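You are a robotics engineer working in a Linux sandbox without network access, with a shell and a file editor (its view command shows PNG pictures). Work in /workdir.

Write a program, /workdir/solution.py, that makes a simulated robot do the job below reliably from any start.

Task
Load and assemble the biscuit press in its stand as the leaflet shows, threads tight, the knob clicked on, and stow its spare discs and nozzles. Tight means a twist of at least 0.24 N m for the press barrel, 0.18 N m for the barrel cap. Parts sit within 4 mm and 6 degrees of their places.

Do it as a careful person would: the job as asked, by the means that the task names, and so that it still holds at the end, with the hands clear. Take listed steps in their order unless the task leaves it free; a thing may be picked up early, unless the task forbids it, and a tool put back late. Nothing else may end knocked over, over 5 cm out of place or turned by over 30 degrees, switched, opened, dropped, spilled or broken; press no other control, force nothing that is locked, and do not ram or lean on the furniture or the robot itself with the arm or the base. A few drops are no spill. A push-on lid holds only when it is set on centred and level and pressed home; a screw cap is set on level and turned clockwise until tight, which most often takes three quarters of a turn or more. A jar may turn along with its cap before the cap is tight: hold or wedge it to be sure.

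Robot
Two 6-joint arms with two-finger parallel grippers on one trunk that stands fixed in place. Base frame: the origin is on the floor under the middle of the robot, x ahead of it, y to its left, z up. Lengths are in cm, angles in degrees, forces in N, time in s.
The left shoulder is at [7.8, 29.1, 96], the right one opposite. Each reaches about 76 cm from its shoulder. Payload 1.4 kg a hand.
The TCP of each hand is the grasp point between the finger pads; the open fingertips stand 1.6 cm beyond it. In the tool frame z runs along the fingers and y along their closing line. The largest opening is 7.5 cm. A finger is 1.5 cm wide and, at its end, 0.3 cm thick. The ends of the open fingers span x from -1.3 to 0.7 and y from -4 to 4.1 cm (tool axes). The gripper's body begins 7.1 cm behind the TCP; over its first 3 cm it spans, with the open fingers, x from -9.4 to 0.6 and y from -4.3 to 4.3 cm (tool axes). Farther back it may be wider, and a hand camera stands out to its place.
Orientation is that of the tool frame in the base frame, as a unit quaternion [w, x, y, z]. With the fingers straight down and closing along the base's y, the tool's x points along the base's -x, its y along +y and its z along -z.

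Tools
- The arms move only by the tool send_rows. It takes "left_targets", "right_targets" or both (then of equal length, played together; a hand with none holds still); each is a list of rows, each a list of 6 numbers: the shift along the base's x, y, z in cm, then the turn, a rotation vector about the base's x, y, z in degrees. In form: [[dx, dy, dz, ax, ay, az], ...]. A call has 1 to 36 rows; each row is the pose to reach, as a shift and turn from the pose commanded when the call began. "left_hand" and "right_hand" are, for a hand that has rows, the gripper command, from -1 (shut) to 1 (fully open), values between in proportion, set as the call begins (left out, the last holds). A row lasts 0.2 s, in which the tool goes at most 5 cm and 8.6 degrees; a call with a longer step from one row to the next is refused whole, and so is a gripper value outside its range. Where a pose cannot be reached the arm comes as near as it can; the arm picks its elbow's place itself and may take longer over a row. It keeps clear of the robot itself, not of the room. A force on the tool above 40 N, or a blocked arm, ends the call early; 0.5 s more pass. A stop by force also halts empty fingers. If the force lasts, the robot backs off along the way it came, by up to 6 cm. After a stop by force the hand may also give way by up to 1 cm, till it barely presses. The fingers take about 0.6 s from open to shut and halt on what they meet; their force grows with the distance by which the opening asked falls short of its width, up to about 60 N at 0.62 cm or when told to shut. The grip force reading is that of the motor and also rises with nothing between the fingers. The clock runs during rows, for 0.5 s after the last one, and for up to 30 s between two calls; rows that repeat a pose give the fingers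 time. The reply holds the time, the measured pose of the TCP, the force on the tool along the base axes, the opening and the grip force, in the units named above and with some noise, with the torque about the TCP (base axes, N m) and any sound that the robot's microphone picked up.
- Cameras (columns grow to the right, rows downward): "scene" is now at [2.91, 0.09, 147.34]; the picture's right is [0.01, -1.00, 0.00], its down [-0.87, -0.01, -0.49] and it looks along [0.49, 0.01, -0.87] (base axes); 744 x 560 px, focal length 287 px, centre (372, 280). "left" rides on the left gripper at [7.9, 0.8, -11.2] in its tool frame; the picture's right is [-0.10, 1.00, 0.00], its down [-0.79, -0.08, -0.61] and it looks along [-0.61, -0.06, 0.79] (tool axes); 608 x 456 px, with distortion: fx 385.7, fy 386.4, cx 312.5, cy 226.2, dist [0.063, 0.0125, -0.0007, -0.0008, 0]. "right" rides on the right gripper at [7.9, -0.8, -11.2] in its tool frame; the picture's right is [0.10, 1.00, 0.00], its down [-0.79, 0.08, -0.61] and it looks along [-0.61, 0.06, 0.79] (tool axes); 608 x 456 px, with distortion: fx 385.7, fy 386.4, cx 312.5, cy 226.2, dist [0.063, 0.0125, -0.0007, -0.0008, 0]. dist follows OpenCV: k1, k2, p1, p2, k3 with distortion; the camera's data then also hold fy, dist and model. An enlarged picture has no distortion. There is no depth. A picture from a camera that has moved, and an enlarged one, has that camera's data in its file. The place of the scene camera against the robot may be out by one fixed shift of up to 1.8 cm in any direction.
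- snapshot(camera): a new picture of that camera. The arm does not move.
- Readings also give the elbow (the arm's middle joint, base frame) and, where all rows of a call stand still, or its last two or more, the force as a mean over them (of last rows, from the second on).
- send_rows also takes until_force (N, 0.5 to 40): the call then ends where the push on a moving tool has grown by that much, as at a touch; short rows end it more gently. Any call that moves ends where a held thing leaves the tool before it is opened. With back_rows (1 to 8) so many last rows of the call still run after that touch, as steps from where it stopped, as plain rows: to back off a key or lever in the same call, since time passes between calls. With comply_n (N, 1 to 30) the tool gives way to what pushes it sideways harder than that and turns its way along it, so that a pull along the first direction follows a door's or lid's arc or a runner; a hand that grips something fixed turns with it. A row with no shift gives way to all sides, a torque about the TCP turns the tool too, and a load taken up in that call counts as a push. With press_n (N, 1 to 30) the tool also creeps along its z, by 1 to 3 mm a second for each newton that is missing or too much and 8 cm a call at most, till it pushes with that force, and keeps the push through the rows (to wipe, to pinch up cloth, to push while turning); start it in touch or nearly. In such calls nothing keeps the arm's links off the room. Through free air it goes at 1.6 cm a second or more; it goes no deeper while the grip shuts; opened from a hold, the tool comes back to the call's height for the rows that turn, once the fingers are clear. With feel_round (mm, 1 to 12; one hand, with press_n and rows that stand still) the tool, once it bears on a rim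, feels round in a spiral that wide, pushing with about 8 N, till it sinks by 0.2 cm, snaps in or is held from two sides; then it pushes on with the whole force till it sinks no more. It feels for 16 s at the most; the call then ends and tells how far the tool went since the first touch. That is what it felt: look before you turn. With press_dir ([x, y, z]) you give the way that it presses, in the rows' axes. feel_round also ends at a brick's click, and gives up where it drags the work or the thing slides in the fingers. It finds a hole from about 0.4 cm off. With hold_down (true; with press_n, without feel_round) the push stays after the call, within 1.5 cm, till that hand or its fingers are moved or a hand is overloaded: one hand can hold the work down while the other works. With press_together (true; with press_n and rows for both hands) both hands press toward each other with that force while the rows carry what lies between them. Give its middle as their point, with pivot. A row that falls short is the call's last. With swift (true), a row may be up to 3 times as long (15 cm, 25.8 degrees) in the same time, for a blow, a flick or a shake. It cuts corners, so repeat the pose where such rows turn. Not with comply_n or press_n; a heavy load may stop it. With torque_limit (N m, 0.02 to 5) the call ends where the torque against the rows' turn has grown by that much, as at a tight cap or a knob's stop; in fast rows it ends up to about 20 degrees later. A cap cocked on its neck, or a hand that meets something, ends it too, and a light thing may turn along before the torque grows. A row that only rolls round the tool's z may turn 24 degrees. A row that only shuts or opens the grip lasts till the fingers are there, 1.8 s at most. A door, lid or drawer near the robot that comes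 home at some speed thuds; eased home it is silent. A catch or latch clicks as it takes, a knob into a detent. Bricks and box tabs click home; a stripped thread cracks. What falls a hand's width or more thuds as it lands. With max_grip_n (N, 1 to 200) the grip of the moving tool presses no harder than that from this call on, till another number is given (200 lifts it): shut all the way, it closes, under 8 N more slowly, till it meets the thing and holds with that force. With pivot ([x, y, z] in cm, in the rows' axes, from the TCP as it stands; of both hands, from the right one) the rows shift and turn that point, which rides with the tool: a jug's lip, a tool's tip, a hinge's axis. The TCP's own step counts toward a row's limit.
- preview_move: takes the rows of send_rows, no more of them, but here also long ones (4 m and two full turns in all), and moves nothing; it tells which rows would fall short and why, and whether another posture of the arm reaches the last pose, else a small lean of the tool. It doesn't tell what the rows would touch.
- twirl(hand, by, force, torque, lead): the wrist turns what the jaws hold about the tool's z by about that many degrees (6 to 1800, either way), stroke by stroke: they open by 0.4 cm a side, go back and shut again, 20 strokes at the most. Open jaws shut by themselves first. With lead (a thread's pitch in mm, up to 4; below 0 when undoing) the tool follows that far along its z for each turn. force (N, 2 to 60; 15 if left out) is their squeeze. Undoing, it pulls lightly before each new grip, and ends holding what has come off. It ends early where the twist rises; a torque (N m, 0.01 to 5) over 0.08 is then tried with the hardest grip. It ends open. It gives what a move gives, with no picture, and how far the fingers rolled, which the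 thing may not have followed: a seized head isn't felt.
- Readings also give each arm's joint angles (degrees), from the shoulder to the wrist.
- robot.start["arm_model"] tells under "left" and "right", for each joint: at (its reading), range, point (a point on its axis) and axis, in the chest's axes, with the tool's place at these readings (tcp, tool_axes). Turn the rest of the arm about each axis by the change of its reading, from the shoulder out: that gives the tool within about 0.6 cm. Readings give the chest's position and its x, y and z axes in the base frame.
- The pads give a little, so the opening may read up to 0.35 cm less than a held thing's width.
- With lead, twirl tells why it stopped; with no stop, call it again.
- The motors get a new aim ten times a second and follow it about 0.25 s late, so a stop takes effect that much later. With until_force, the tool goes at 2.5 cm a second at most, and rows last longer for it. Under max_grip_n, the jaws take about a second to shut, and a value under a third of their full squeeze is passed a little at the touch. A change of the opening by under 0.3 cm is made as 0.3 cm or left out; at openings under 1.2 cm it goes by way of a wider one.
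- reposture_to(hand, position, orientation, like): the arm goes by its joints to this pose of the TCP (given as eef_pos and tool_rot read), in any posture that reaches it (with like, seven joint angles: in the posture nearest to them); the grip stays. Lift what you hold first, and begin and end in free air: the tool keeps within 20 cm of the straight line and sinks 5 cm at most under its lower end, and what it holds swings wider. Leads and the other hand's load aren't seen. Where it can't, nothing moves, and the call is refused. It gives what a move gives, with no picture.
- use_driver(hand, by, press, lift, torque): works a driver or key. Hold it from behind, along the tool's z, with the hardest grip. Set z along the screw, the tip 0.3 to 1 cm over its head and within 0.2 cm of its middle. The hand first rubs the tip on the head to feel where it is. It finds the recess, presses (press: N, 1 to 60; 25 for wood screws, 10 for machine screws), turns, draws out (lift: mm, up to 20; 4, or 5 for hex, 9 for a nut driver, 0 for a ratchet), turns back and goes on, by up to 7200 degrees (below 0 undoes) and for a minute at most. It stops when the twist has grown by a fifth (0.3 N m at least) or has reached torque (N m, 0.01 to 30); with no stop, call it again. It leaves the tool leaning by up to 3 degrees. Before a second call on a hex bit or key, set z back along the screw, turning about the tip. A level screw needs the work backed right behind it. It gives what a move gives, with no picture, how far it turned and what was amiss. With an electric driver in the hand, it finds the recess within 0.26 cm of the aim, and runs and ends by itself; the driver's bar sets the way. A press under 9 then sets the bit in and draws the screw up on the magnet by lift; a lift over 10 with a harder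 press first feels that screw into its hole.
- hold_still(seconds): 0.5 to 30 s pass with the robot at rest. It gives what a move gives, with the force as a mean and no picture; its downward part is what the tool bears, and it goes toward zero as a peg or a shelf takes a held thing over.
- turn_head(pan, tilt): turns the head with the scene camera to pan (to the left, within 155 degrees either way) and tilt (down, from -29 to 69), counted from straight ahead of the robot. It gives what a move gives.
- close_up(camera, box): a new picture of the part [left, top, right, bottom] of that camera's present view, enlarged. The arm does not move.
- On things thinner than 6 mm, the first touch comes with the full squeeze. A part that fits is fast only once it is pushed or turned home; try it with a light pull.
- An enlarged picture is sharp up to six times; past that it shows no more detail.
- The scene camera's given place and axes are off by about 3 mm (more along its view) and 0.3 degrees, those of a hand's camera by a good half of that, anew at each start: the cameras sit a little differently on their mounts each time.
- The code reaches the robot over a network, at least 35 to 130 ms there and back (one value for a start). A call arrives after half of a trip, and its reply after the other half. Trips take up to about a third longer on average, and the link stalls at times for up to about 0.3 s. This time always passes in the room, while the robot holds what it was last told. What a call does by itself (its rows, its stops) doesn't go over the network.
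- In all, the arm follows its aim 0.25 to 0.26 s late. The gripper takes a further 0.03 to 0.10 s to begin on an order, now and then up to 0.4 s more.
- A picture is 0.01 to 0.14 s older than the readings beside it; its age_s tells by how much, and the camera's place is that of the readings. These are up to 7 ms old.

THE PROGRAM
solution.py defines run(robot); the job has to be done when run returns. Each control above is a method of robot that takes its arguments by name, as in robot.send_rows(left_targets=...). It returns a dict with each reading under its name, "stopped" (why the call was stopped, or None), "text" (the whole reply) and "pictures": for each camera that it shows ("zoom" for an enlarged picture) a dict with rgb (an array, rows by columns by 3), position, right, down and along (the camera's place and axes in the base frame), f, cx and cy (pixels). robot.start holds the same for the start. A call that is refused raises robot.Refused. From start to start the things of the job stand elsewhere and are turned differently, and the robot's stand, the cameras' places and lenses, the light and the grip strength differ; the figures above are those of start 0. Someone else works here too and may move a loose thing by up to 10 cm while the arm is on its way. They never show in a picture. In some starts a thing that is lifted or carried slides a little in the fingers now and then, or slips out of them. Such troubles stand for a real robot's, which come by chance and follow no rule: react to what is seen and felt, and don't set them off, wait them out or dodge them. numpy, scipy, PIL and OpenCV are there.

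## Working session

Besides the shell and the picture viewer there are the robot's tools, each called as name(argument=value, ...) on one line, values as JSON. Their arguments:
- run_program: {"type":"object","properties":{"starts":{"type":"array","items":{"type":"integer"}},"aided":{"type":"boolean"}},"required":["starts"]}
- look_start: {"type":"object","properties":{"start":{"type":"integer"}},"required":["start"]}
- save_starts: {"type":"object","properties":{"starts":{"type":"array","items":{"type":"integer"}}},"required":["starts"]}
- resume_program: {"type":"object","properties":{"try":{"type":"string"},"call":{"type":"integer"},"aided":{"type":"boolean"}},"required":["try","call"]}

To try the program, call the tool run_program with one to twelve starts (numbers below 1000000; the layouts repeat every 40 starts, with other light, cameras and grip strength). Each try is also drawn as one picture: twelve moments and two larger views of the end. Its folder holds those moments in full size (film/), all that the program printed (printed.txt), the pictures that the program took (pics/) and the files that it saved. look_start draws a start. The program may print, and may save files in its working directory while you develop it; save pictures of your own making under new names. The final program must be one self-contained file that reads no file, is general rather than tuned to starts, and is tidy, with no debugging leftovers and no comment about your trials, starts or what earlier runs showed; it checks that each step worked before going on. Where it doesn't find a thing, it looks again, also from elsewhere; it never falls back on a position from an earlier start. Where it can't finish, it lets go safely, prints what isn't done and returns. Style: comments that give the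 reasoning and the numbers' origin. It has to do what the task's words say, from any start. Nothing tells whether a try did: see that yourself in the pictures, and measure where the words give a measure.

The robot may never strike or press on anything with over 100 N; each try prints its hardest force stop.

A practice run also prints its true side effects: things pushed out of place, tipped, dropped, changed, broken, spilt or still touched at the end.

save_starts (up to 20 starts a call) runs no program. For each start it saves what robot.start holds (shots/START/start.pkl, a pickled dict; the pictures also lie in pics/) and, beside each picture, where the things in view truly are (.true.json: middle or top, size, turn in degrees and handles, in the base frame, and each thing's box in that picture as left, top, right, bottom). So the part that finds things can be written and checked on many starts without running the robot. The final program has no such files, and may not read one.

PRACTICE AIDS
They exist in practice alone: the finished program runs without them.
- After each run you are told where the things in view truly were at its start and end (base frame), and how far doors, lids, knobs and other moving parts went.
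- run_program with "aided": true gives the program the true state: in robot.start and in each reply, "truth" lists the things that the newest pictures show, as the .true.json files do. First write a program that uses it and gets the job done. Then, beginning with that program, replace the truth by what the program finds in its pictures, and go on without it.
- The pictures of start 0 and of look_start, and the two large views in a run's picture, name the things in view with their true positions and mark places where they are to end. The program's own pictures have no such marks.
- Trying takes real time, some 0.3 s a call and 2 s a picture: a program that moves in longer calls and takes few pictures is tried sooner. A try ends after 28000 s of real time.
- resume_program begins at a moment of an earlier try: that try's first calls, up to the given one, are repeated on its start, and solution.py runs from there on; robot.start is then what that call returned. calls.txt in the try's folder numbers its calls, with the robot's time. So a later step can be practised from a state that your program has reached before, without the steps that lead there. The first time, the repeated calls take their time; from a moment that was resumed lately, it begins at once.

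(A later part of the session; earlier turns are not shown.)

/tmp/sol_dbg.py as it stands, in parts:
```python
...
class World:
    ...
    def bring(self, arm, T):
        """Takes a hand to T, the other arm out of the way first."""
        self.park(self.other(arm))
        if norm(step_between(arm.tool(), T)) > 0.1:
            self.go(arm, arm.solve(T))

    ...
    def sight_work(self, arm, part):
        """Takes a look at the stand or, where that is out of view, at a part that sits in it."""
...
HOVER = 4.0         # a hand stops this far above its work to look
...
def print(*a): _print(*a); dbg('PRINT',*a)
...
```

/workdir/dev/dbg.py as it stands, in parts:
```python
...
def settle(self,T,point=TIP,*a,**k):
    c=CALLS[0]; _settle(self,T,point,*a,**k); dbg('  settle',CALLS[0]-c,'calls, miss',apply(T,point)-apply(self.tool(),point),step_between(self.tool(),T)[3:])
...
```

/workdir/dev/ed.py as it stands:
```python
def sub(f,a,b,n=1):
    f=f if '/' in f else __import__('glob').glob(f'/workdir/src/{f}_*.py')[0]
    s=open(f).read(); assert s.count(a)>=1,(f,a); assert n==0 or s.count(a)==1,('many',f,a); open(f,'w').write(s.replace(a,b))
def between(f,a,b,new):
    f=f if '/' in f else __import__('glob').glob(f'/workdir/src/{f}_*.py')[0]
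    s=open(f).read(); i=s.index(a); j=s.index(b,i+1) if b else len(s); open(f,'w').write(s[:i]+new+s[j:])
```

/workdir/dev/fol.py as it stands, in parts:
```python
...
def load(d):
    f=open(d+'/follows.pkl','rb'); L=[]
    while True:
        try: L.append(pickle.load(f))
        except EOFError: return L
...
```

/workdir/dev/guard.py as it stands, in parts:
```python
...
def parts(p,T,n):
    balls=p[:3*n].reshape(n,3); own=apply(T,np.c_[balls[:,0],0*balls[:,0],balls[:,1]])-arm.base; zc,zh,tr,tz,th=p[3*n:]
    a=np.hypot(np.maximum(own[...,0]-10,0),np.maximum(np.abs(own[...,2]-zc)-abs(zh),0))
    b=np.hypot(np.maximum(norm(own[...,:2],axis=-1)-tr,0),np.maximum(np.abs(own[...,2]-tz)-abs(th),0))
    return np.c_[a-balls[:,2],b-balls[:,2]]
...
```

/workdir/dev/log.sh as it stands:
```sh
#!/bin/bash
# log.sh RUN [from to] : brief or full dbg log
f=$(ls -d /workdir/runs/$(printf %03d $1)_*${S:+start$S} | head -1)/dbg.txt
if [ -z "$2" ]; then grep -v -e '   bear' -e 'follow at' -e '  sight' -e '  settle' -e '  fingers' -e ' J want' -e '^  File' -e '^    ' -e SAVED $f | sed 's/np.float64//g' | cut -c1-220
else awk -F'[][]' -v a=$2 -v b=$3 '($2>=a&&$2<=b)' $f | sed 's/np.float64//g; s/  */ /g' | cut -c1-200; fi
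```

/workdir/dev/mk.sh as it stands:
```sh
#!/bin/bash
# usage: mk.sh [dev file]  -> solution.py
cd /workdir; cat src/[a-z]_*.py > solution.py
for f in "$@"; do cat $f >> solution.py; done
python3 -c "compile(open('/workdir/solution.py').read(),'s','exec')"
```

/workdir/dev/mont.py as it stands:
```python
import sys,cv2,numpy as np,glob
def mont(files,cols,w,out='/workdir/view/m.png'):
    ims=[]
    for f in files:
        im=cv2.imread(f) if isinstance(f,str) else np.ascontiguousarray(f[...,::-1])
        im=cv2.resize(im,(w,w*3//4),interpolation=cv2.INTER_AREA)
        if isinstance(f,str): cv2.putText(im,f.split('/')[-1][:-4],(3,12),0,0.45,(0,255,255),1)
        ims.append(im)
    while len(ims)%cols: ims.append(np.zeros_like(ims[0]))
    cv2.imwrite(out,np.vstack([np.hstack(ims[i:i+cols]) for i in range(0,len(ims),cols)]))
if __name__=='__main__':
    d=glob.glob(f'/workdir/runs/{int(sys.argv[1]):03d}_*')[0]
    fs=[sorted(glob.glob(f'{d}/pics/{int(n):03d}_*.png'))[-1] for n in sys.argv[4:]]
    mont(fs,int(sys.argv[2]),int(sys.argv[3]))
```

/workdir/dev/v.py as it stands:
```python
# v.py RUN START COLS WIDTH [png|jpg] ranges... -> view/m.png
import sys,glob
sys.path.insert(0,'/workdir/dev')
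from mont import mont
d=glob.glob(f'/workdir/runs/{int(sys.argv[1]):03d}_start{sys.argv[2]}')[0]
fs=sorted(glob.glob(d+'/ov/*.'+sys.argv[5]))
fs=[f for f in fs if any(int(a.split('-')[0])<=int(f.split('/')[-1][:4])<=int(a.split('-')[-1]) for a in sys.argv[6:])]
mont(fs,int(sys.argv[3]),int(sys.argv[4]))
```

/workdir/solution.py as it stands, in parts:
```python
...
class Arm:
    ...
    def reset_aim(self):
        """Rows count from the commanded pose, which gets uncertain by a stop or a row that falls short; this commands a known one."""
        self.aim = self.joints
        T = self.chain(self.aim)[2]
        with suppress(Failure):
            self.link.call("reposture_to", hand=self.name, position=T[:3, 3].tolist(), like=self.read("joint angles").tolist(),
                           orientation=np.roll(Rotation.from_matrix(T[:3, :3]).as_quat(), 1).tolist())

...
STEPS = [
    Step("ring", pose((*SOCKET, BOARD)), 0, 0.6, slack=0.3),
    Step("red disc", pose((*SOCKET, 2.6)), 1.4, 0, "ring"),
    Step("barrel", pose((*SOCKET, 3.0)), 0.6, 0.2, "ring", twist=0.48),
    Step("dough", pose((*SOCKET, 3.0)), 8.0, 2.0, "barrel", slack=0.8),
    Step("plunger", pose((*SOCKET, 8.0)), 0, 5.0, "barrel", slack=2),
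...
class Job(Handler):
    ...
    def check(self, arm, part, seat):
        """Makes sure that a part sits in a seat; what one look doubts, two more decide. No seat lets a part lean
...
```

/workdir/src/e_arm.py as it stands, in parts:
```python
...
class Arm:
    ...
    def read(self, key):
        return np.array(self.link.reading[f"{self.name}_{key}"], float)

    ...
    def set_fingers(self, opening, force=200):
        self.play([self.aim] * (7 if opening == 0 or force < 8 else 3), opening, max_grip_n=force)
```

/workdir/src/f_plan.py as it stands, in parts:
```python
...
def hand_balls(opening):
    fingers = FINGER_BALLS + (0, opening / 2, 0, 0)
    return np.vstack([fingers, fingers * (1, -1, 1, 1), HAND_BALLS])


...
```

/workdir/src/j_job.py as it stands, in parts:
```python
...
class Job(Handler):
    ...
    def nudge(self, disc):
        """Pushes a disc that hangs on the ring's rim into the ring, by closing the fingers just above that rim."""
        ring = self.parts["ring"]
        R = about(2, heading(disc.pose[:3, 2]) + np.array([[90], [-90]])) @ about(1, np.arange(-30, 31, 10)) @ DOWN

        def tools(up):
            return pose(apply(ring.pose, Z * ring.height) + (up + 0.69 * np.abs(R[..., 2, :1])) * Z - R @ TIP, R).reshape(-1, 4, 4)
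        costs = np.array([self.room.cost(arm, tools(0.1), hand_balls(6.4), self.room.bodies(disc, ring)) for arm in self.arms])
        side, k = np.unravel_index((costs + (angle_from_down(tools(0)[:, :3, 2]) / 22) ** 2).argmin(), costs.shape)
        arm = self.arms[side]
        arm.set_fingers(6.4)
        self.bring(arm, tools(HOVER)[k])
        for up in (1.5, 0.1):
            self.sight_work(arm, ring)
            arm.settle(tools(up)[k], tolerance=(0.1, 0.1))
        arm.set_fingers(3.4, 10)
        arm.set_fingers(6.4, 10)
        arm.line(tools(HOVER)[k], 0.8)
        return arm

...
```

```bash
cd /workdir; S=66 dev/log.sh 73 141 163 | grep -v 'J want' | cut -c1-150;  S=66 dev/log.sh 73 180 236 | grep -e settle -e fingers -e seated -e DONE -e PRINT| cut -c1-150; python3 dev/v.py 73 66 4 400 jpg 118 123 146-163 186-236; ls runs/073_start66/ov/0[12]*.jpg | xargs -n1 basename | tr '\n' ' ' | cut -c300-900
```

```text
[141] sight stand True sc 0.82 0.82/0.82 col 0.92 seen 99 cam [ 0.02 -0.03 0. 0.07 0.02 0.01] body [-0.01 0. -0. -0. -0. -0.01]
[141] sight ring True sc 0.64 0.64/0.66 col 0.87 seen 39 cam [ 0. 0. -0. 0.01 0. 0. ] body [-0.01 -0.06 0.22 -0.79 -0.79 -0.02]
[141] seated? ring (array([-0.03, -0.04, 0.22]), (1.1)) 
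[143] find_missing [] 0.0s
[144] fingers 6.4 -> 6.4 0.0
[146] sight stand True sc 0.68 0.68/0.68 col 0.90 seen 167 cam [-0.19 0.11 -0.07 -0.22 -0.82 0.13] body [ 0.01 -0.04 -0. 0. 0. -0.24]
[152] settle 6 calls, miss [ 0.03 -0.04 -0.03] [ 0.01 -0. -0.05]
[153] sight stand True sc 0.60 0.60/0.60 col 0.88 seen 160 cam [-0.05 -0. -0.07 -0.02 -0.11 -0.02] body [0.02 0.01 0. 0. 0. 0.03]
[159] settle 6 calls, miss [-0.09 0.01 -0.1 ] [-0.04 0.19 0.06]
[160] fingers 3.4 -> 3.44 0.8
[161] fingers 6.4 -> 6.44 0.0
[163] sight stand True sc 0.64 0.64/0.64 col 0.90 seen 172 cam [-0.06 -0.05 0.04 0.05 -0.15 0.05] body [ 0.03 0.04 -0. -0. 0. -0.14]
[163] seated? red disc (array([-0.23, -0.14, 0.63]), (20.6)) [0.33]
[180] seated? red disc (array([-0.16, -0.18, 0.54]), (20.6)) [0.31]
[181] seated? ring (array([0.04, 0. , 0.08]), (1.3)) 
[184] fingers 6.4 -> 6.4 0.1
[192] settle 6 calls, miss [ 0.02 0. -0.04] [0.03 0. 0.03]
[196] settle 3 calls, miss [ 0.02 -0.03 0.02] [0.03 0.05 0.03]
[197] fingers 3.4 -> 3.44 0.4
[198] fingers 6.4 -> 6.42 0.1
[200] seated? red disc (array([-0.31, -0.18, 0.7 ]), (20.6)) [0.35]
[202] fingers 7.5 -> 7.5 0.1
[203] seated? red disc (array([-0.22, -0.27, 0.55]), (20.8)) [0.28]
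[205] seated? red disc (array([-0.23, -0.28, 0.6 ]), (20.6)) [0.34]
[205] PRINT At the red disc: the red disc is not seen in its place.
[215] seated? red disc (array([-0.22, -0.25, 0.55]), (20.7)) [0.28]
[217] seated? red disc (array([-0.23, -0.27, 0.59]), (20.6)) [0.33]
[218] seated? ring (array([-0.02, -0.08, 0.13]), (1.6)) 
[221] fingers 6.4 -> 6.4 0.1
[225] settle 2 calls, miss [-0.05 0.08 -0.03] [ 0.08 0.2 -0.12]
[232] settle 6 calls, miss [-0.02 -0.1 0.06] [ 0.01 -0.01 -0.02]
[233] fingers 3.4 -> 3.4 0.1
[234] fingers 6.4 -> 6.4 0.2
[236] seated? red disc (array([0.05, 0.04, 0.11]), (0.4)) [0.31]
[236] DONE red disc t=476 n disc[50.9, 9.9, 75.8]y-7t0 n disc[50.8, -19.6, 76.4]y-80t93 n disc[46.5, -20.4, 76.4]y-80t93
l.jpg 0180_l.jpg 0181_l.jpg 0186_l.jpg 0193_l.jpg 0200_l.jpg 0203_l.jpg 0205_l.jpg 0212_f0.jpg 0212_f1.jpg 0212_f2.jpg 0212_f3.jpg 0213_l.jpg 0215_l.jpg 0217_l.jpg 0218_l.jpg 0223_l.jpg 0226_l.jpg 0236_l.jpg 0242_l.jpg 0245_l.jpg 0249_l.jpg 0253_l.jpg 0261_l.jpg 0264_l.jpg 0268_l.jpg 0272_l.jpg 0273_l.jpg 0288_l.jpg 0294_l.jpg 0297_l.jpg 
```

View /workdir/view/m.png

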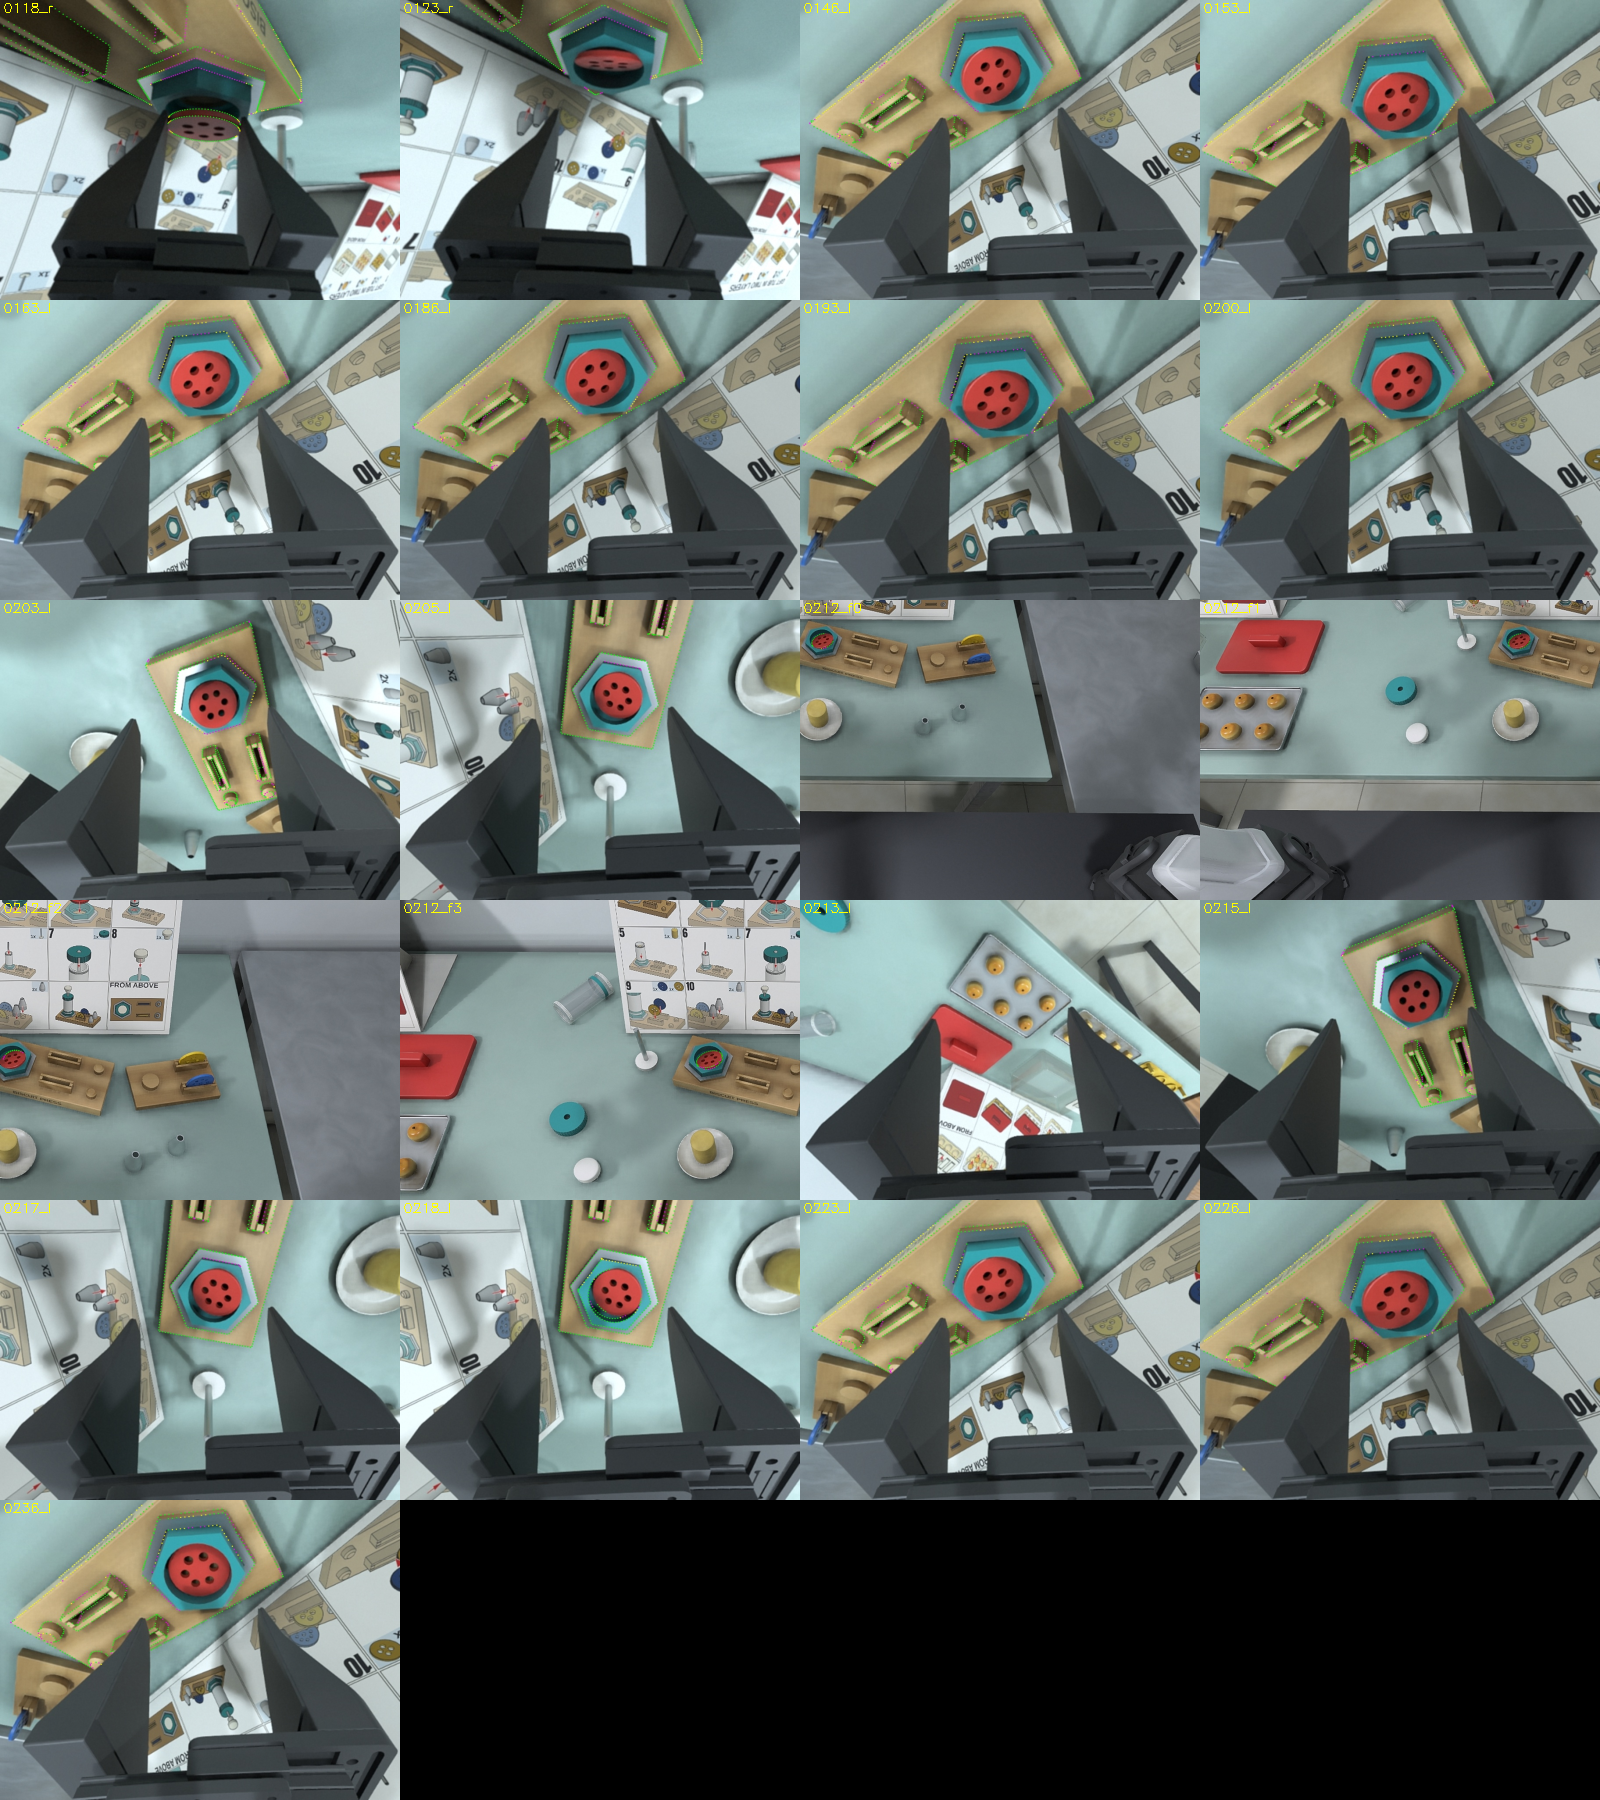

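```bash
cd /workdir; sed -n 1,48p src/d_parts.py | cut -c1-170; sed -n 64,112p src/d_parts.py | cut -c1-190
```

```text
# ---------------------------------------------------------------------------
# The things of the job. Sizes are measured from enlarged camera pictures. A
# part's z axis points up as it sits in the press; its origin is at its foot.
# ---------------------------------------------------------------------------

BOARD = 2.2     # the stand's top face, above the table
SOCKET, SLOTS, PEGS = (-5.8, 0), ((2.5, 2.4), (2.5, -2.4)), ((8.3, 2.4), (8.3, -2.4))
PEDESTAL, BLOCK_SLOTS = (-3.8, 0), ((3.5, 2.2), (3.5, -2.2))
DISC_RADIUS = 2.2


def slot_walls(x, y, floor):
    return [wall for side in (-1, 1) for wall in (
        block("wood", (x, y + side * 0.55, floor + 0.8), (5.4, 0.4, 1.6)),
        block("wood", (x + side * 2.465, y, floor + 0.8), (0.47, 0.7, 1.6)))]


def stand_solids():
    hexagon = dict(bore=2.87, at=SOCKET, sides=6, bore_sides=6)
    solids = [block("wood", (0, 0, BOARD - 0.9), (20.96, 9.5, 1.8)),
              turned("wood", BOARD, BOARD + 0.6, 3.52, edges="b", **hexagon),
              turned("grey", BOARD + 0.6, BOARD + 0.62, 3.52, edges="t", **hexagon)]
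    for slot, peg in zip(SLOTS, PEGS):
        solids += slot_walls(*slot, BOARD) + [turned("wood", BOARD, BOARD + 0.8, 0.83, at=peg),
                                              turned("wood", BOARD + 0.8, BOARD + 1.17, 0.83, 0.55, at=peg, edges="ft")]
    return solids


def block_solids():
    return [block("wood", (0, 0, 0.6), (14, 8, 1.2)), turned("wood", 1.2, 2.2, 1.3, at=PEDESTAL, edges=""),
            *slot_walls(*BLOCK_SLOTS[0], 1.2), *slot_walls(*BLOCK_SLOTS[1], 1.2)]


def dough_solids(sides=0):
    return [turned("dough", *section, sides=sides, edges=edges)
            for *section, edges in ((0, 1.2, 1.67, 1.75, "bf"), (1.2, 3.65, 1.75, "f"), (3.65, 4.85, 1.75, 1.67, "ft"))]


def squashed_dough(direction, width):
    """The dough between the pads: even the lightest grip flattens it by a fifth."""
    M, solids = np.eye(3) - (1 - width / 3.5) * np.outer(direction, direction), []
    for solid in dough_solids(24):
        solids.append(hull("dough", solid.corners @ M))
        solids[-1].lines = np.array(solid.lines) @ M
    return solids




class Part(Body):
    """colour: the material to search for, and mark: its height on the part.
    grips: heights on the axis that the pads close on, the usual one first; reach: how far the fingertips go past that point.
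    width: the opening there; shut: the opening that is asked for, and squeeze: the most force in N to get there.
    period: the turn about z after which the part looks the same (0 if it is round)."""

    def __init__(self, name, solids, colour, mark, grips=(0,), reach=0.0, width=0.0, shut=0.0, squeeze=25, period=0, two_sided=False):
        super().__init__(solids, None)
        self.name, self.colour, self.mark, self.period, self.two_sided = name, colour, mark, period, two_sided
        self.grips, self.grip, self.reach, self.width, self.shut, self.squeeze = grips, grips[0], reach, width, shut, squeeze
        self.height, self.radius = self.corners[:, 2].max(), norm(self.corners[:, :2], axis=1).max()
        self.laid_out = pose()      # how it lies on the table at the start
        self.carrier = None         # what it lies on, if that is not the table
        self.seat = None            # its pose in the stand's frame, once it is in place
        self.not_at = []            # places where a close look did not find it
        self.leads = []             # places where it may have fallen, still to be looked at
        self.ghost = None           # a body where it may still be, to keep clear of until it is found
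        self.done = False           # whether its step of the leaflet is finished

    @property
    def middle(self):
        return apply(self.pose, Z * self.height / 2)

    @property
    def end_over_end(self):
        return pose(Z * self.height, about(0, 180))

    @property
    def tilt(self):
        return angle(self.pose[:3, 2], Z)


def make_parts():
    def disc(colour):
        return Part(f"{colour} disc", [turned(colour, 0, 0.4, DISC_RADIUS - 0.02)], colour, 0.4, [0.2], 0.2, 4.4, two_sided=True)

    def nozzle(name):
        return Part(name, [turned("mirror", 0, 1.29, 1.25), turned("mirror", 1.29, 3.8, 1.25, 0.54, bore=0.44, edges="ft"),
                           turned("hollow", 3.7, 3.78, 0.44, edges="")], "steel", 2.6, [0.9], 0.55, 2.5)

    parts = [
        Part("stand", stand_solids(), "wood", BOARD, period=360),
        Part("drying block", block_solids(), "wood", 1.2, period=360),
        Part("saucer", [turned("white", 0, 1.1, 2.8, 4.2, bore=2.6, edges="t")], "white", 0.8),
        Part("ring", [turned("teal", 0, 0.4, 2.8, bore=1.8, sides=6), turned("teal", 0.4, 1.6, 2.8, bore=2.3, sides=6)],
             "teal", 1.2, [1.3, 0.8, 0.3], 0.35, 5.6, period=60),
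        Part("cap", [turned("teal", 0, 1.2, 2.7, bore=2.27), turned("teal", 1.2, 1.5, 2.7, bore=0.48)], "teal", 1.2, [0.9, 0.4], 0.6, 5.4),
```

```bash
cd /workdir; python3 - <<'E'
exec(open('/workdir/dev/ed.py').read())
sub('j','''        arm.set_fingers(6.4)
        self.bring(arm, tools(HOVER)[k])
        for up in (1.5, 0.1):
            self.sight_work(arm, ring)
            arm.settle(tools(up)[k], tolerance=(0.1, 0.1))
        arm.set_fingers(3.4, 10)
        arm.set_fingers(6.4, 10)
''','''        arm.set_fingers(6.8)
        self.bring(arm, tools(HOVER)[k])
        for up in (1.5, 0.15, 0, -0.15, -0.3):      # lower and lower, until the fingers close on the ring itself
            self.sight_work(arm, ring)
            arm.settle(tools(up)[k], tolerance=(0.1, 0.07))
            arm.set_fingers(3.4, 10)
            on_ring = arm.opening > 4.5
            arm.set_fingers(6.8, 10)
            if on_ring:
                break
''')
sub('j','tools(0.1), hand_balls(6.4)','tools(0), hand_balls(6.8)')
sub('d','''    return solids




class Part''','''    return solids


class Part''')
E
cat dev/exp11.py | cut -c1-200 | head -60; sed -n 62,90p dev/dbg.py | cut -c1-200
```

```text
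def tr(r,names):
    return ' '.join(f"{t['name'][-6:]}{t['centre']}y{t['yaw']:.0f}t{t['tilt']}" for t in r.get('truth',[]) if any(n in t['name'] for n in names))
def wraplog(cls,name,verb=False,show=lambda r:r):
    f=getattr(cls,name)
    def g(self,*a,**k):
        old=VERB[0]; VERB[0]=verb or old; t=time.process_time()
        try: r=f(self,*a,**k)
        finally: VERB[0]=old
        dbg(name,show(r),f'{time.process_time()-t:.1f}s'); return r
    setattr(cls,name,g)
wraplog(Handler,'lower',True); wraplog(Job,'stroke'); wraplog(Job,'turning_range',show=lambda r:(r[0].name,angle(r[1][:3,2],-Z),r[2]))
wraplog(Job,'take',show=lambda r:(r[0].arm.name,round(r[0].cost,1),'tilt',angle((r[0].target@r[0].grip)[:3,2],-Z).round()))
_bd=Arm.bear_down
def bd(self,path,force,**k):
    r=_bd(self,path,force,**k); dbg('   bear',force,'z',self.tool()[2,3].round(2),'lag',(path[-1]-self.joints)[5].round(2),'F',self.read('contact_force'),'M',self.read('moment')); return r
Arm.bear_down=bd
def print(*a): _print(*a); dbg('PRINT',*a)
wraplog(World,'look_round',show=lambda r:{n[:6]:(p.middle.round().astype(int).tolist() if p.pose is not None else None) for n,p in W[0].parts.items() if p.seat is None}); wraplog(World,'find_missing',
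_co=Job.carry_out
def co(self,step):
    _co(self,step)
    dbg('DONE',step.name,f"t={self.link.reading['t']:.0f}",tr(self.link.reading,[step.name.split()[-1]])); save(self,step.name)
Job.carry_out=co
_ss=Job.sight_seated
def ss(self,arm,picture,part):
    e=part.pose; del FITS[:]; r=_ss(self,arm,picture,part)
    if part.name in('dough','red disc'): cv2.imwrite(f'ov/{CALLS[0]:04d}.png',np.asarray(picture.shot['rgb'])[...,::-1])
    dbg('seated?',part.name,None if r is None else ((apply(r,Z*part.grip)-apply(e,Z*part.grip)),angle(e[:3,2],r[:3,2]).round(1)),np.array([f.score for f in FITS]) if FITS else ''); return r
Job.sight_seated=ss
_ga=Handler.gauge
def ga(self,arm):
    r=_ga(self,arm); dbg('gauge',arm.load.name,r[1],f'sc {TRK[0].score:.2f} load',(inv(self.stand.pose)@arm.load.pose)[:3,3],tr(self.link.reading,[arm.load.name.split()[-1]]+['end ring']*(arm.load.nam
Handler.gauge=ga
wraplog(Arm,'support')
_sk=World.seek
def sk(self,part):
    if not part.leads: return
    L=np.array(part.leads); t=time.process_time(); _sk(self,part)
    dbg('SEEK',part.name,L.round().tolist(),'->',None if part.pose is None else (part.middle.round(1).tolist(),'tilt',round(part.tilt),'hd',round(heading(part.pose[:3,2]))),f'{time.process_time()-t:.0
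World.seek=sk
_sfa=search_fallen
def search_fallen(picture,part,room,bodies,place=None):
    t=time.process_time(); fits=list(_sfa(picture,part,room,bodies,place)); best=sorted(fits,key=lambda f:-merit(f,part))[:3]
    dbg('  fallen',part.name,f'{time.process_time()-t:.0f}s',[(round(merit(f,part),2),round(f.score,2),apply(f.pose,Z*part.height/2).round(1).tolist(),round(angle(f.pose[:3,2],Z))) for f in best])
    k=f'ov/{CALLS[0]:04d}_f{len(glob.glob(f"ov/{CALLS[0]:04d}_f*.pk"))}'
    pickle.dump(dict(shot=picture.shot,hue=picture.table_hue,pose=picture.pose,part=part.name,place=place,truth=W[0].link.reading.get('truth'),room={k:v for k,v in room.__dict__.items() if k not in('p
        poses={n:p.pose for n,p in room.parts.items()},hand=[(b.solids[0].material,b.pose) for b in bodies if b.held],opening=[a.opening for a in W[0].arms]),open(k+'.pk','wb')) if not picture.shot['f
    if best: cv2.imwrite(k+'.jpg',overlay(best[:1],1.5,crop=False)[...,::-1])
    return fits
_run=run; _Job=Job
def run(robot):
    global Job
    def make(robot):
        w=W[0]=begin(_Job,robot); w.survey=lambda:None; return w
    Job=make
    try: _run(robot)
    except Exception: dbg(traceback.format_exc())
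    dbg('TIMES',{k:v.round().tolist() for k,v in TIMES.items()},'cpu',round(time.process_time()),'wall',round(time.time()-T0))
    if W[0]:
        try:
        extra={k:v for k,v in w.__dict__.items() if isinstance(v,(int,float,set,bool,np.ndarray))})
    pickle.dump(st,open(f'state_{CALLS[0]}.pkl','wb')); dbg('SAVED',tag)
def restore(cls,robot,path):
    st=pickle.load(open(path,'rb'))
    pics=robot.start.get('pictures',{})
    for n in('left','right'): pics.setdefault(n,st['overview'][0])
    robot.start['pictures']=pics
    for k,v in (('chest position',[0.02,-0.02,96.0]),): robot.start.setdefault(k,v)
    w=cls(robot); w.hues=st['hues']; w.room.__dict__.update(st['room']); w.overview=Picture(*st['overview']); CALLS[0]=st['calls']; w.__dict__.update(st['extra'])
    for n,d in st['parts'].items(): w.parts[n].__dict__.update(d); w.parts[n].carrier=w.parts.get(d.get('carrier'))
    for a,d in zip(w.arms,st['arms']):
        a.__dict__.update(d); a.load=w.parts[d['load']] if d['load'] else None
    return w

def begin(cls,robot):
    if robot.start['t']>0:
        path=open('/workdir/dev/resume.txt').read().strip(); return restore(cls,robot,glob.glob('/workdir/runs/'+path)[0])
    w=cls(robot); w.survey(); dbg({n:(p.middle.round(1).tolist() if p.pose is not None else None) for n,p in w.parts.items()}); save(w,'survey'); return wTraceback (most recent call last):
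  File "<stdin>", line 21, in <module>
  File "<string>", line 3, in sub
AssertionError: ('/workdir/src/d_parts.py', '    return solids\n\n\n\n\nclass Part')
```

```bash
cd /workdir; cat > dev/exp32.py <<'E'

del STEPS[2:]
_wk=Job.work
def wk(self):
    for a in self.arms: a.reset_aim()
    p=self.parts['red disc']; p.leads=[]; p.ghost=None
    with suppress(Failure): self.check(self.arms[0],p,STEPS[1].seat)
    _wk(self)
Job.work=wk
E
echo 073_start66/state_95.pkl > dev/resume.txt; dev/mk.sh dev/dbg.py dev/exp11.py dev/exp32.py; grep -n 'on_ring' solution.py | head -2
```

```text
2259:            on_ring = arm.opening > 4.5
2261:            if on_ring:
```

resume_program(try="073_start66", call=128, aided=true)

```text
start 66: the program ran to its end; ended at 880 s after 258 calls; force stops 0; side effects: none; picture: runs/082_start66/film.png
truly, at the start (base frame, cm): press stand middle [49.1, 4.1, 74.9], turned -105.0 degrees; six-sided end ring middle [47.8, 42.8, 73.8], turned -13.0 degrees; pattern disc middle [47.5, -12.8, 75.4], turned -80.0 degrees; pattern disc middle [50.8, -19.6, 76.4], turned -80.0 degrees; pattern disc middle [46.5, -20.4, 76.4], turned -80.0 degrees; chilled dough roll middle [35.3, 9.5, 75.9], turned 89.0 degrees; plunger middle [52.3, 20.6, 77.6], turned -29.0 degrees; piping nozzle middle [36.4, -16.1, 74.9], turned -113.0 degrees; piping nozzle middle [33.7, -9.3, 74.9], turned 46.0 degrees; press barrel middle [64.7, 33.2, 75.3], turned 140.0 degrees; barrel cap middle [40.9, 31.4, 73.7], turned 162.0 degrees; plunger knob middle [31.8, 26.3, 74.4], turned 84.0 degrees; saucer middle [35.3, 9.5, 73.6], turned 89.0 degrees; drying block middle [48.2, -16.5, 74.4], turned -80.0 degrees; pineapple biscuit middle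 [32.4, 53.6, 74.5], turned -70.0 degrees; leaflet middle [67.9, 4.0, 86.3], turned -90.0 degrees
truly, at the end (base frame, cm): press stand middle [49.2, 4.3, 74.9], turned -105.0 degrees; six-sided end ring middle [50.7, 9.9, 76.0], turned -166.0 degrees; pattern disc middle [50.6, 9.8, 75.8], turned 124.0 degrees; pattern disc middle [50.8, -19.6, 76.4], turned -80.0 degrees; pattern disc middle [46.5, -20.4, 76.4], turned -80.0 degrees; chilled dough roll middle [35.3, 9.5, 75.9], turned 89.0 degrees; plunger middle [52.3, 20.6, 77.6], turned -29.0 degrees; piping nozzle middle [36.4, -16.1, 74.9], turned -113.0 degrees; piping nozzle middle [33.7, -9.3, 74.9], turned 46.0 degrees; press barrel middle [64.7, 33.2, 75.3], turned 140.0 degrees; barrel cap middle [40.9, 31.4, 73.7], turned 162.0 degrees; plunger knob middle [31.8, 26.3, 74.4], turned 84.0 degrees; pineapple biscuit middle [32.4, 53.6, 74.5], turned -70.0 degrees; pineapple biscuit middle [32.4, 59.5, 74.5], turned -110.0 degrees; pineapple biscuit middle [38.2, 53.6, 74.5], turned 170.0 degrees; biscuit sheet middle [35.3, 59.5, 73.4], turned -90.0 degrees
At the red disc: the red disc is not seen in its place.
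At the ring: the fingers did not close on the ring.
At the red disc: the fingers did not close on the red disc.
The press is assembled.
```

```bash
cd /workdir; dev/log.sh 82 0 400 | grep -v -e 'J want' -e sight | cut -c1-140
```

```text
[98] seated? red disc (array([-0.25, -0.22, 0.67]), (20.9)) [0.33]
[100] seated? red disc (array([-0.22, -0.18, 0.58]), (21.0)) [0.3]
[102] seated? red disc (array([-0.24, -0.23, 0.66]), (20.9)) [0.34]
[104] find_missing [] 0.0s
[105] fingers 6.8 -> 6.8 0.1
[111] settle 4 calls, miss [-0. -0.01 0.02] [-0.19 -0.23 -0.22]
[112] fingers 3.4 -> 3.51 0.1
[113] fingers 6.8 -> 6.8 0.1
[115] settle 1 calls, miss [-0.01 -0.06 -0.01] [-0.15 0.04 -0.09]
[116] fingers 3.4 -> 3.51 0.2
[117] fingers 6.8 -> 6.82 0.1
[121] settle 3 calls, miss [ 0.08 0.03 -0.04] [-0.06 -0.16 -0.24]
[122] fingers 3.4 -> 3.53 0.3
[123] fingers 6.8 -> 6.82 0.1
[127] settle 3 calls, miss [-0.04 0.01 0.06] [-0. 0.08 -0.1 ]
[128] fingers 3.4 -> 5.83 7.5
[129] fingers 6.8 -> 6.84 0.0
[131] seated? red disc (array([-0.42, -0.1 , 0.49]), (21.0)) [0.06]
[133] seated? red disc (array([-0.6 , -0.02, 0.57]), (21.0)) [0.09]
[135] seated? red disc (array([-0.5 , 0.23, 0.5 ]), (21.0)) [0.1]
[135] PRINT At the red disc: the red disc is not seen in its place.
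[142] fallen red disc 3s [((0.79), (0.79), [51.9, 10.3, 76.8], 101), ((0.7), (0.7), [51.9, 10.3, 76.7], 99), ((0.66), (0.66), [50.5, 10.0, 7
[142] fallen red disc 2s [((0.79), (0.79), [51.9, 10.3, 76.8], 79), ((0.76), (0.76), [51.9, 10.3, 76.7], 81), ((0.63), (0.63), [50.3, 10.0, 
[142] fallen red disc 3s [((0.39), (0.86), [51.9, 10.3, 76.7], 99), ((0.38), (0.78), [51.6, 10.2, 76.6], 88), ((0.37), (0.72), [51.4, 10.1, 
[142] fallen red disc 3s [((0.79), (0.79), [51.8, 10.3, 76.7], 81), ((0.79), (0.79), [51.8, 10.3, 76.8], 99), ((0.75), (0.75), [51.7, 10.2, 
[142] look_round {'stand': [50, 4, 76], 'drying': [49, -17, 76], 'saucer': [36, 10, 75], 'cap': [42, 32, 75], 'barrel': [65, 33, 77], 'dough
[145] seated? red disc (array([-0.59, -0.02, 0.59]), (21.0)) [0.09]
[147] seated? red disc (array([-0.49, 0.22, 0.5 ]), (21.0)) [0.1]
[148] seated? ring (array([-0.35, 0.34, 0.67]), (2.2)) 
[150] seated? ring (array([-0.31, 0.2 , 0.32]), (1.5)) 
[152] seated? ring (array([-0.34, 0.33, 0.6 ]), (3.0)) 
[156] fallen ring 50s [((0.36), (0.36), [50.9, 10.4, 77.9], 164), ((0.35), (0.35), [50.9, 10.4, 77.9], 165), ((0.33), (0.33), [50.8, 10.3, 7
[160] SEEK ring [[51.0, 10.0, 77.0]] -> ([50.8, 10.3, 77.8], 'tilt', 173, 'hd', 152) 51s d ring[50.4, 10.4, 76.5]y-126t10
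[160] SAVED seek
[160] find_missing [] 50.9s
[161] fingers 7.5 -> 7.5 0.0
[165] settle 2 calls, miss [-0.06 -0.09 -0.06] [ 0.14 -0.02 -0.44]
[168] settle 1 calls, miss [-0.05 0.03 -0.01] [0.81 0.05 0.61]
[169] fingers 0.0 -> 5.53 23.9
[173] fingers 7.6 -> 7.5 0.1
[179] settle 4 calls, miss [ 0.01 -0.1 -0.17] [-0.02 0.21 -0.2 ]
[186] settle 6 calls, miss [-0.21 -0.03 -0.2 ] [-0.17 0.5 0.33]
[188] settle 1 calls, miss [ 0.01 -0.04 -0.17] [-0.32 -0.32 -0.09]
[189] TEXT send_rows stopped in row 1 (right hand): the held thing left the tool; the commanded pose is now the measured one ["right joints 
[191] fingers 7.6 -> 7.49 0.1
[193] PRINT At the ring: the fingers did not close on the ring.
[206] settle 10 calls, miss [ 0.39 -0.03 0.06] [-1.23 -0.55 0.28]
[207] follow at [50.42 10.55 78.74] miss [ 0.52 -0.2 0.3 -1.4 -1.12 -0.08] F [-2.8 1.3 -1.2]
[208] follow at [50.45 10.56 78.75] miss [ 0.5 -0.21 -0.37 -1.04 -0.86 -0.15] F [ 2.4 -0.5 2.1]
[209] follow at [50.51 10.56 78.71] miss [ 0.43 -0.22 -0.56 -0.56 -1.04 -0.11] F [0.5 1.2 1.8]
[209] lower 0.38666565168244915 0.0s
[210] fingers 7.130000000000001 -> 7.12 0.1
[217] fallen ring 24s [((0.64), (0.79), [50.4, 10.9, 78.1], 0), ((0.64), (0.79), [50.3, 10.9, 78.1], 0), ((0.63), (0.78), [50.3, 10.9, 78.1]
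[217] fallen ring 28s [((0.79), (0.79), [50.3, 10.9, 78.1], 0), ((0.79), (0.79), [50.3, 10.9, 78.1], 0), ((0.78), (0.78), [50.3, 10.9, 78.1]
[217] fallen ring 29s [((0.19), (0.77), [50.4, 10.9, 78.1], 0), ((0.18), (0.49), [50.5, 10.6, 76.0], 156), ((0.12), (0.45), [50.6, 11.0, 76.
[217] fallen ring 37s [((0.77), (0.77), [50.3, 10.9, 78.2], 0), ((0.76), (0.76), [50.4, 10.9, 78.1], 0), ((0.76), (0.76), [50.4, 10.9, 78.1]
[217] fallen red disc 3s [((0.55), (0.86), [57.3, 5.8, 75.2], 18), ((0.55), (0.86), [56.9, 5.8, 75.7], 52), ((0.52), (0.82), [56.9, 5.8, 75.
[217] fallen red disc 2s [((0.59), (0.7), [47.0, 50.6, 76.2], 43), ((0.57), (0.7), [54.0, 50.6, 75.9], 49), ((0.56), (0.75), [44.8, 64.2, 76
[217] fallen red disc 3s [((0.54), (0.84), [57.1, 5.8, 75.5], 50), ((0.54), (0.84), [57.3, 5.8, 75.2], 40), ((0.54), (0.84), [57.0, 5.8, 75.
[217] fallen red disc 2s [((0.54), (0.77), [44.6, 52.4, 76.7], 125), ((0.53), (0.85), [57.4, 5.8, 75.2], 15), ((0.52), (0.84), [57.4, 5.8, 7
[217] look_round {'stand': [50, 4, 76], 'drying': [49, -17, 76], 'saucer': [36, 10, 75], 'ring': [50, 11, 78], 'cap': [42, 32, 75], 'barrel'
[220] seated? ring (array([-0.83, 0.67, -0.1 ]), (1.8)) 
[222] seated? ring (array([-0.75, 1.01, 0.43]), (1.4)) 
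[226] fallen ring 68s [((0.59), (0.59), [50.6, 10.9, 78.0], 2), ((0.59), (0.59), [50.6, 10.9, 78.0], 2), ((0.59), (0.59), [50.6, 10.9, 78.0]
[230] SEEK ring [[50.0, 11.0, 78.0], [50.0, 11.0, 78.0], [51.0, 10.0, 77.0]] -> ([50.3, 11.0, 77.8], 'tilt', 1, 'hd', 36) 68s d ring[50.0, 1
[230] SAVED seek
[232] fallen red disc 6s [((0.56), (0.79), [57.3, 5.7, 74.8], 154), ((0.53), (0.74), [57.2, 5.8, 74.9], 161), ((0.52), (0.74), [57.2, 5.8, 7
[238] fallen red disc 5s [((0.5), (0.68), [44.0, 53.6, 76.2], 67), ((0.43), (0.55), [43.9, 63.6, 76.8], 68), ((0.42), (0.5), [47.1, 67.2, 76
[246] fallen red disc 6s [((0.49), (0.61), [45.1, 62.7, 77.2], 101), ((0.38), (0.56), [47.0, 50.7, 75.4], 62), ((0.37), (0.54), [47.0, 50.6,
[252] SEEK red disc [[51.0, 10.0, 77.0], [47.0, 51.0, 76.0]] -> ([57.4, 5.8, 75.3], 'tilt', 173, 'hd', -94) 18s n disc[56.8, 5.8, 74.0]y49t1
[252] SAVED seek
[252] find_missing [] 86.7s
[253] fingers 7.5 -> 7.5 0.0
[256] settle 1 calls, miss [ 0.06 -0. -0.04] [-0.01 0.08 0.23]
[259] settle 1 calls, miss [ 0.04 -0.07 0. ] [-0.09 -0.13 0.12]
[260] fingers 0.0 -> 5.53 23.6
[261] take ('left', (0.4), 'tilt', (0.0)) 0.7s
[264] settle 1 calls, miss [ 0.02 -0.05 0.14] [-0.07 -0.29 0.15]
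[265] settle 0 calls, miss [ 0.05 -0.08 0.14] [-0.44 -0.48 0.33]
[266] follow at [51.3 9.85 77.22] miss [ 0.03 -0.04 0.11 -0.08 -0.04 -0. ] F [ 2.3 -2.2 -0.7]
[267] follow at [51.26 9.91 76.93] miss [ 0.07 -0.09 -0.02 -0.19 -0.02 -0. ] F [ 2.5 -1. -0.4]
[268] follow at [51.28 9.96 76.44] miss [ 0.06 -0.14 0.19 -0.11 -0.09 -0.1 ] F [ 0.1 -0.3 -0.1]
[269] follow at [51.31 9.86 76.44] miss [ 0.03 -0.05 -0.17 -0.12 -0.09 -0.17] F [ 2.3 -0.8 0.1]
[270] follow at [51.34 9.94 76.44] miss [-0.01 -0.12 -0.42 -0.12 -0.08 -0.17] F [ 2.5 -1.1 3.1]
[270] lower 0.07286620942444699 0.0s
[271] gauge ring True sc 0.60 load [-5.79 -0.08 2.25] d ring[50.8, 9.8, 76.0]y-166t1
[272] fingers 6.3999999999999995 -> 6.42 0.1
[274] seated? ring (array([-0.06, 0.01, -0.02]), (1.2)) 
[274] DONE ring t=733 d ring[50.8, 9.8, 76.0]y-166t0
[274] SAVED ring
[276] find_missing [] 0.0s
[277] fingers 6.4 -> 6.42 0.0
[279] fingers 7.5 -> 7.5 0.0
[281] fingers 6.4 -> 6.4 0.0
[284] settle 1 calls, miss [ 0.07 -0.05 0.15] [-0.09 -0.11 -0.33]
[296] settle 10 calls, miss [-0.55 0.11 -0.64] [ 0.57 1.25 -0.19]
[297] fingers 0.0 -> 0.0 18.3
[297] PRINT At the red disc: the fingers did not close on the red disc.
[299] fingers 1.5 -> 1.5 0.1
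[307] fallen red disc 2s [((0.56), (0.86), [57.6, 6.9, 75.2], 162), ((0.55), (0.85), [57.6, 6.9, 75.1], 163), ((0.55), (0.84), [57.3, 6.9, 7
[307] fallen red disc 2s [((0.56), (0.86), [57.5, 6.9, 75.2], 18), ((0.56), (0.86), [57.6, 6.9, 75.1], 16), ((0.56), (0.67), [47.0, 50.5, 76
[307] fallen red disc 3s [((0.56), (0.86), [57.5, 6.9, 75.3], 15), ((0.55), (0.85), [57.1, 6.8, 75.8], 52), ((0.54), (0.83), [57.1, 6.9, 75.
[307] fallen red disc 3s [((0.56), (0.81), [44.7, 52.5, 76.5], 125), ((0.56), (0.85), [57.1, 6.9, 75.6], 40), ((0.56), (0.85), [57.6, 6.9, 7
[307] look_round {'stand': [50, 4, 76], 'drying': [49, -17, 76], 'saucer': [36, 10, 75], 'cap': [42, 32, 75], 'barrel': [65, 33, 77], 'dough
[310] fingers 7.5 -> 7.5 0.0
[311] seated? ring (array([-0.03, 0.01, 0.03]), (0.3)) 
[315] fallen red disc 13s [((0.57), (0.83), [57.7, 6.9, 74.8], 18), ((0.56), (0.81), [57.8, 6.9, 74.7], 164), ((0.56), (0.81), [57.8, 6.9, 7
[319] SEEK red disc [[58.0, 6.0, 75.0], [57.0, 7.0, 75.0]] -> ([57.6, 6.8, 75.3], 'tilt', 22, 'hd', -167) 13s n disc[57.1, 6.9, 73.9]y59t161
[319] SAVED seek
[319] find_missing [] 13.3s
[320] fingers 6.4 -> 6.4 0.1
[322] fingers 7.5 -> 7.5 0.0
[324] fingers 6.4 -> 6.4 0.0
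[329] settle 3 calls, miss [-0.08 0.01 -0.08] [ 0.42 -0.08 0.17]
[332] settle 1 calls, miss [-0.07 0.04 -0.06] [-0.05 0.19 -0.06]
[333] fingers 0.0 -> 4.24 25.1
[334] take ('left', (1.2), 'tilt', (8.0)) 0.4s
[339] settle 3 calls, miss [0.06 0.07 0.17] [ 0.06 -0.14 0.03]
[340] settle 0 calls, miss [0.03 0.01 0.15] [ 0.07 -0.02 -0.08]
[341] follow at [51.12 9.98 78.74] miss [ 0.08 -0.11 -0.08 -0.28 -0.06 -0. ] F [ 0.4 -0.4 0.2]
[342] follow at [50.99 10. 78.16] miss [ 0.19 -0.12 0.29 -0.35 -0.56 -0. ] F [ 4. -1.2 0.4]
[342] lower -0.16033891591615657 0.0s
[343] gauge red disc True sc 0.57 load [-5.92 -0.31 3.9 ] n disc[50.5, 10.1, 77.1]y123t179
[345] settle 2 calls, miss [ 0.03 -0.01 0.04] [-0.35 0.45 0.16]
[346] fingers 5.2 -> 5.24 0.0
[348] seated? red disc (array([-0.07, 0.08, 0.06]), (0.4)) [0.35]
[348] DONE red disc t=873 n disc[50.6, 9.8, 75.8]y124t180
[348] SAVED red disc
[351] PRINT The press is assembled.
[351] TIMES {'reposture_to': [13.0, 5.0], 'snapshot': [64.0, 58.0], 'send_rows': [167.0, 244.0], 'close_up': [12.0, 7.0]} cpu 319 wall 728
```

```bash
cd /workdir; python3 dev/v.py 82 66 4 400 jpg 102-135; dev/log.sh 82 104 131 | cut -c1-150;  python3 - <<'E'
import pickle,numpy as np
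np.set_printoptions(precision=2,suppress=True,linewidth=190)
def show(run,a,b):
    f=open(f'/workdir/runs/{run}/follows.pkl','rb')
    while True:
        try: d=pickle.load(f)
        except EOFError: break
        if a<=d['c']<=b: print(d['c'],d['arm'],'want',np.array(d['path'])[-1]-d['q0'],'got',d['q']-d['q0'],'F',d['F'],'q',d['q'].round(0) if d['c'] in(a,b) else '')
show('082_start66',115,130)
E
```

```text
[104] find_missing [] 0.0s
[105] fingers 6.8 -> 6.8 0.1
[107] sight stand True sc 0.66 0.66/0.66 col 0.89 seen 174 cam [-0.25 0.07 -0.07 -0.19 -0.72 0.14] body [ 0.04 -0.02 -0. 0. 0. -0.26]
[111] settle 4 calls, miss [-0. -0.01 0.02] [-0.19 -0.23 -0.22]
[112] fingers 3.4 -> 3.51 0.1
[113] fingers 6.8 -> 6.8 0.1
[114] sight stand True sc 0.62 0.62/0.62 col 0.89 seen 160 cam [-0.02 0.02 -0.01 -0.02 -0.22 -0.03] body [-0.02 -0.01 -0. -0. 0. 0.07]
[115] settle 1 calls, miss [-0.01 -0.06 -0.01] [-0.15 0.04 -0.09]
[116] fingers 3.4 -> 3.51 0.2
[117] fingers 6.8 -> 6.82 0.1
[118] sight stand True sc 0.58 0.58/0.58 col 0.87 seen 152 cam [-0.04 -0.05 -0.04 -0.03 0.01 -0.03] body [ 0.06 0.08 0. 0. -0. 0.04]
[121] settle 3 calls, miss [ 0.08 0.03 -0.04] [-0.06 -0.16 -0.24]
[122] fingers 3.4 -> 3.53 0.3
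[123] fingers 6.8 -> 6.82 0.1
[124] sight stand True sc 0.55 0.55/0.55 col 0.84 seen 156 cam [-0.06 -0.05 -0.09 -0.13 0.03 0.04] body [ 0.1 0.13 0.01 0. -0. -0.21]
[127] settle 3 calls, miss [-0.04 0.01 0.06] [-0. 0.08 -0.1 ]
[128] fingers 3.4 -> 5.83 7.5
[129] fingers 6.8 -> 6.84 0.0
[131] sight stand True sc 0.61 0.61/0.61 col 0.86 seen 168 cam [-0.03 0.03 0.1 0.06 -0.3 0.06] body [-0.03 -0.04 -0. -0. 0. -0.14]
[131] seated? red disc (array([-0.42, -0.1 , 0.49]), (21.0)) [0.06]
115 left want [ 0.01  0.54  2.06 -2.71 -0.17 -0.15] got [ 0.   0.5  2.1 -2.7  0.  -0.1] F [-3.5  1.4 -0.5] q [ 24.  62.  54.  57.  86. -20.]
119 left want [-0.16  0.26 -0.14 -0.27  0.36 -0.3 ] got [-0.1  0.1 -0.2 -1.   0.3 -0.4] F [-0.7  0.4  0.6] q 
120 left want [-0.06  0.16  0.06  0.73  0.06  0.1 ] got [0.  0.  0.  0.2 0.2 0.4] F [ 1.3 -1.   0.1] q 
121 left want [-0.06  0.16  0.06  0.53 -0.14 -0.3 ] got [ 0.   0.2 -0.1  0.8 -0.1  0. ] F [-0.8  0.6  0. ] q 
125 left want [-0.6   0.43 -0.39 -0.36  1.05 -0.69] got [-0.6  0.6 -1.2  0.1  1.1 -0.9] F [-2.   1.5 -0.1] q 
126 left want [ 0.   -0.17  0.81 -0.46 -0.05  0.21] got [ 0.  -0.1  0.5 -0.3  0.   0.1] F [ 2.5 -1.2 -0.1] q 
127 left want [ 0.   -0.07  0.31 -0.16 -0.05  0.11] got [ 0.   0.   0.3 -0.3  0.   0.2] F [ 2.7 -1.5 -0.1] q 
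130 left want [ 0.   -2.26 -5.2   7.43  0.15 -0.09] got [-0.1 -2.  -5.3  7.7  0.1 -0.3] F [ 3.3 -1.5  0.6] q [ 24.  61.  48.  65.  86. -20.]
```

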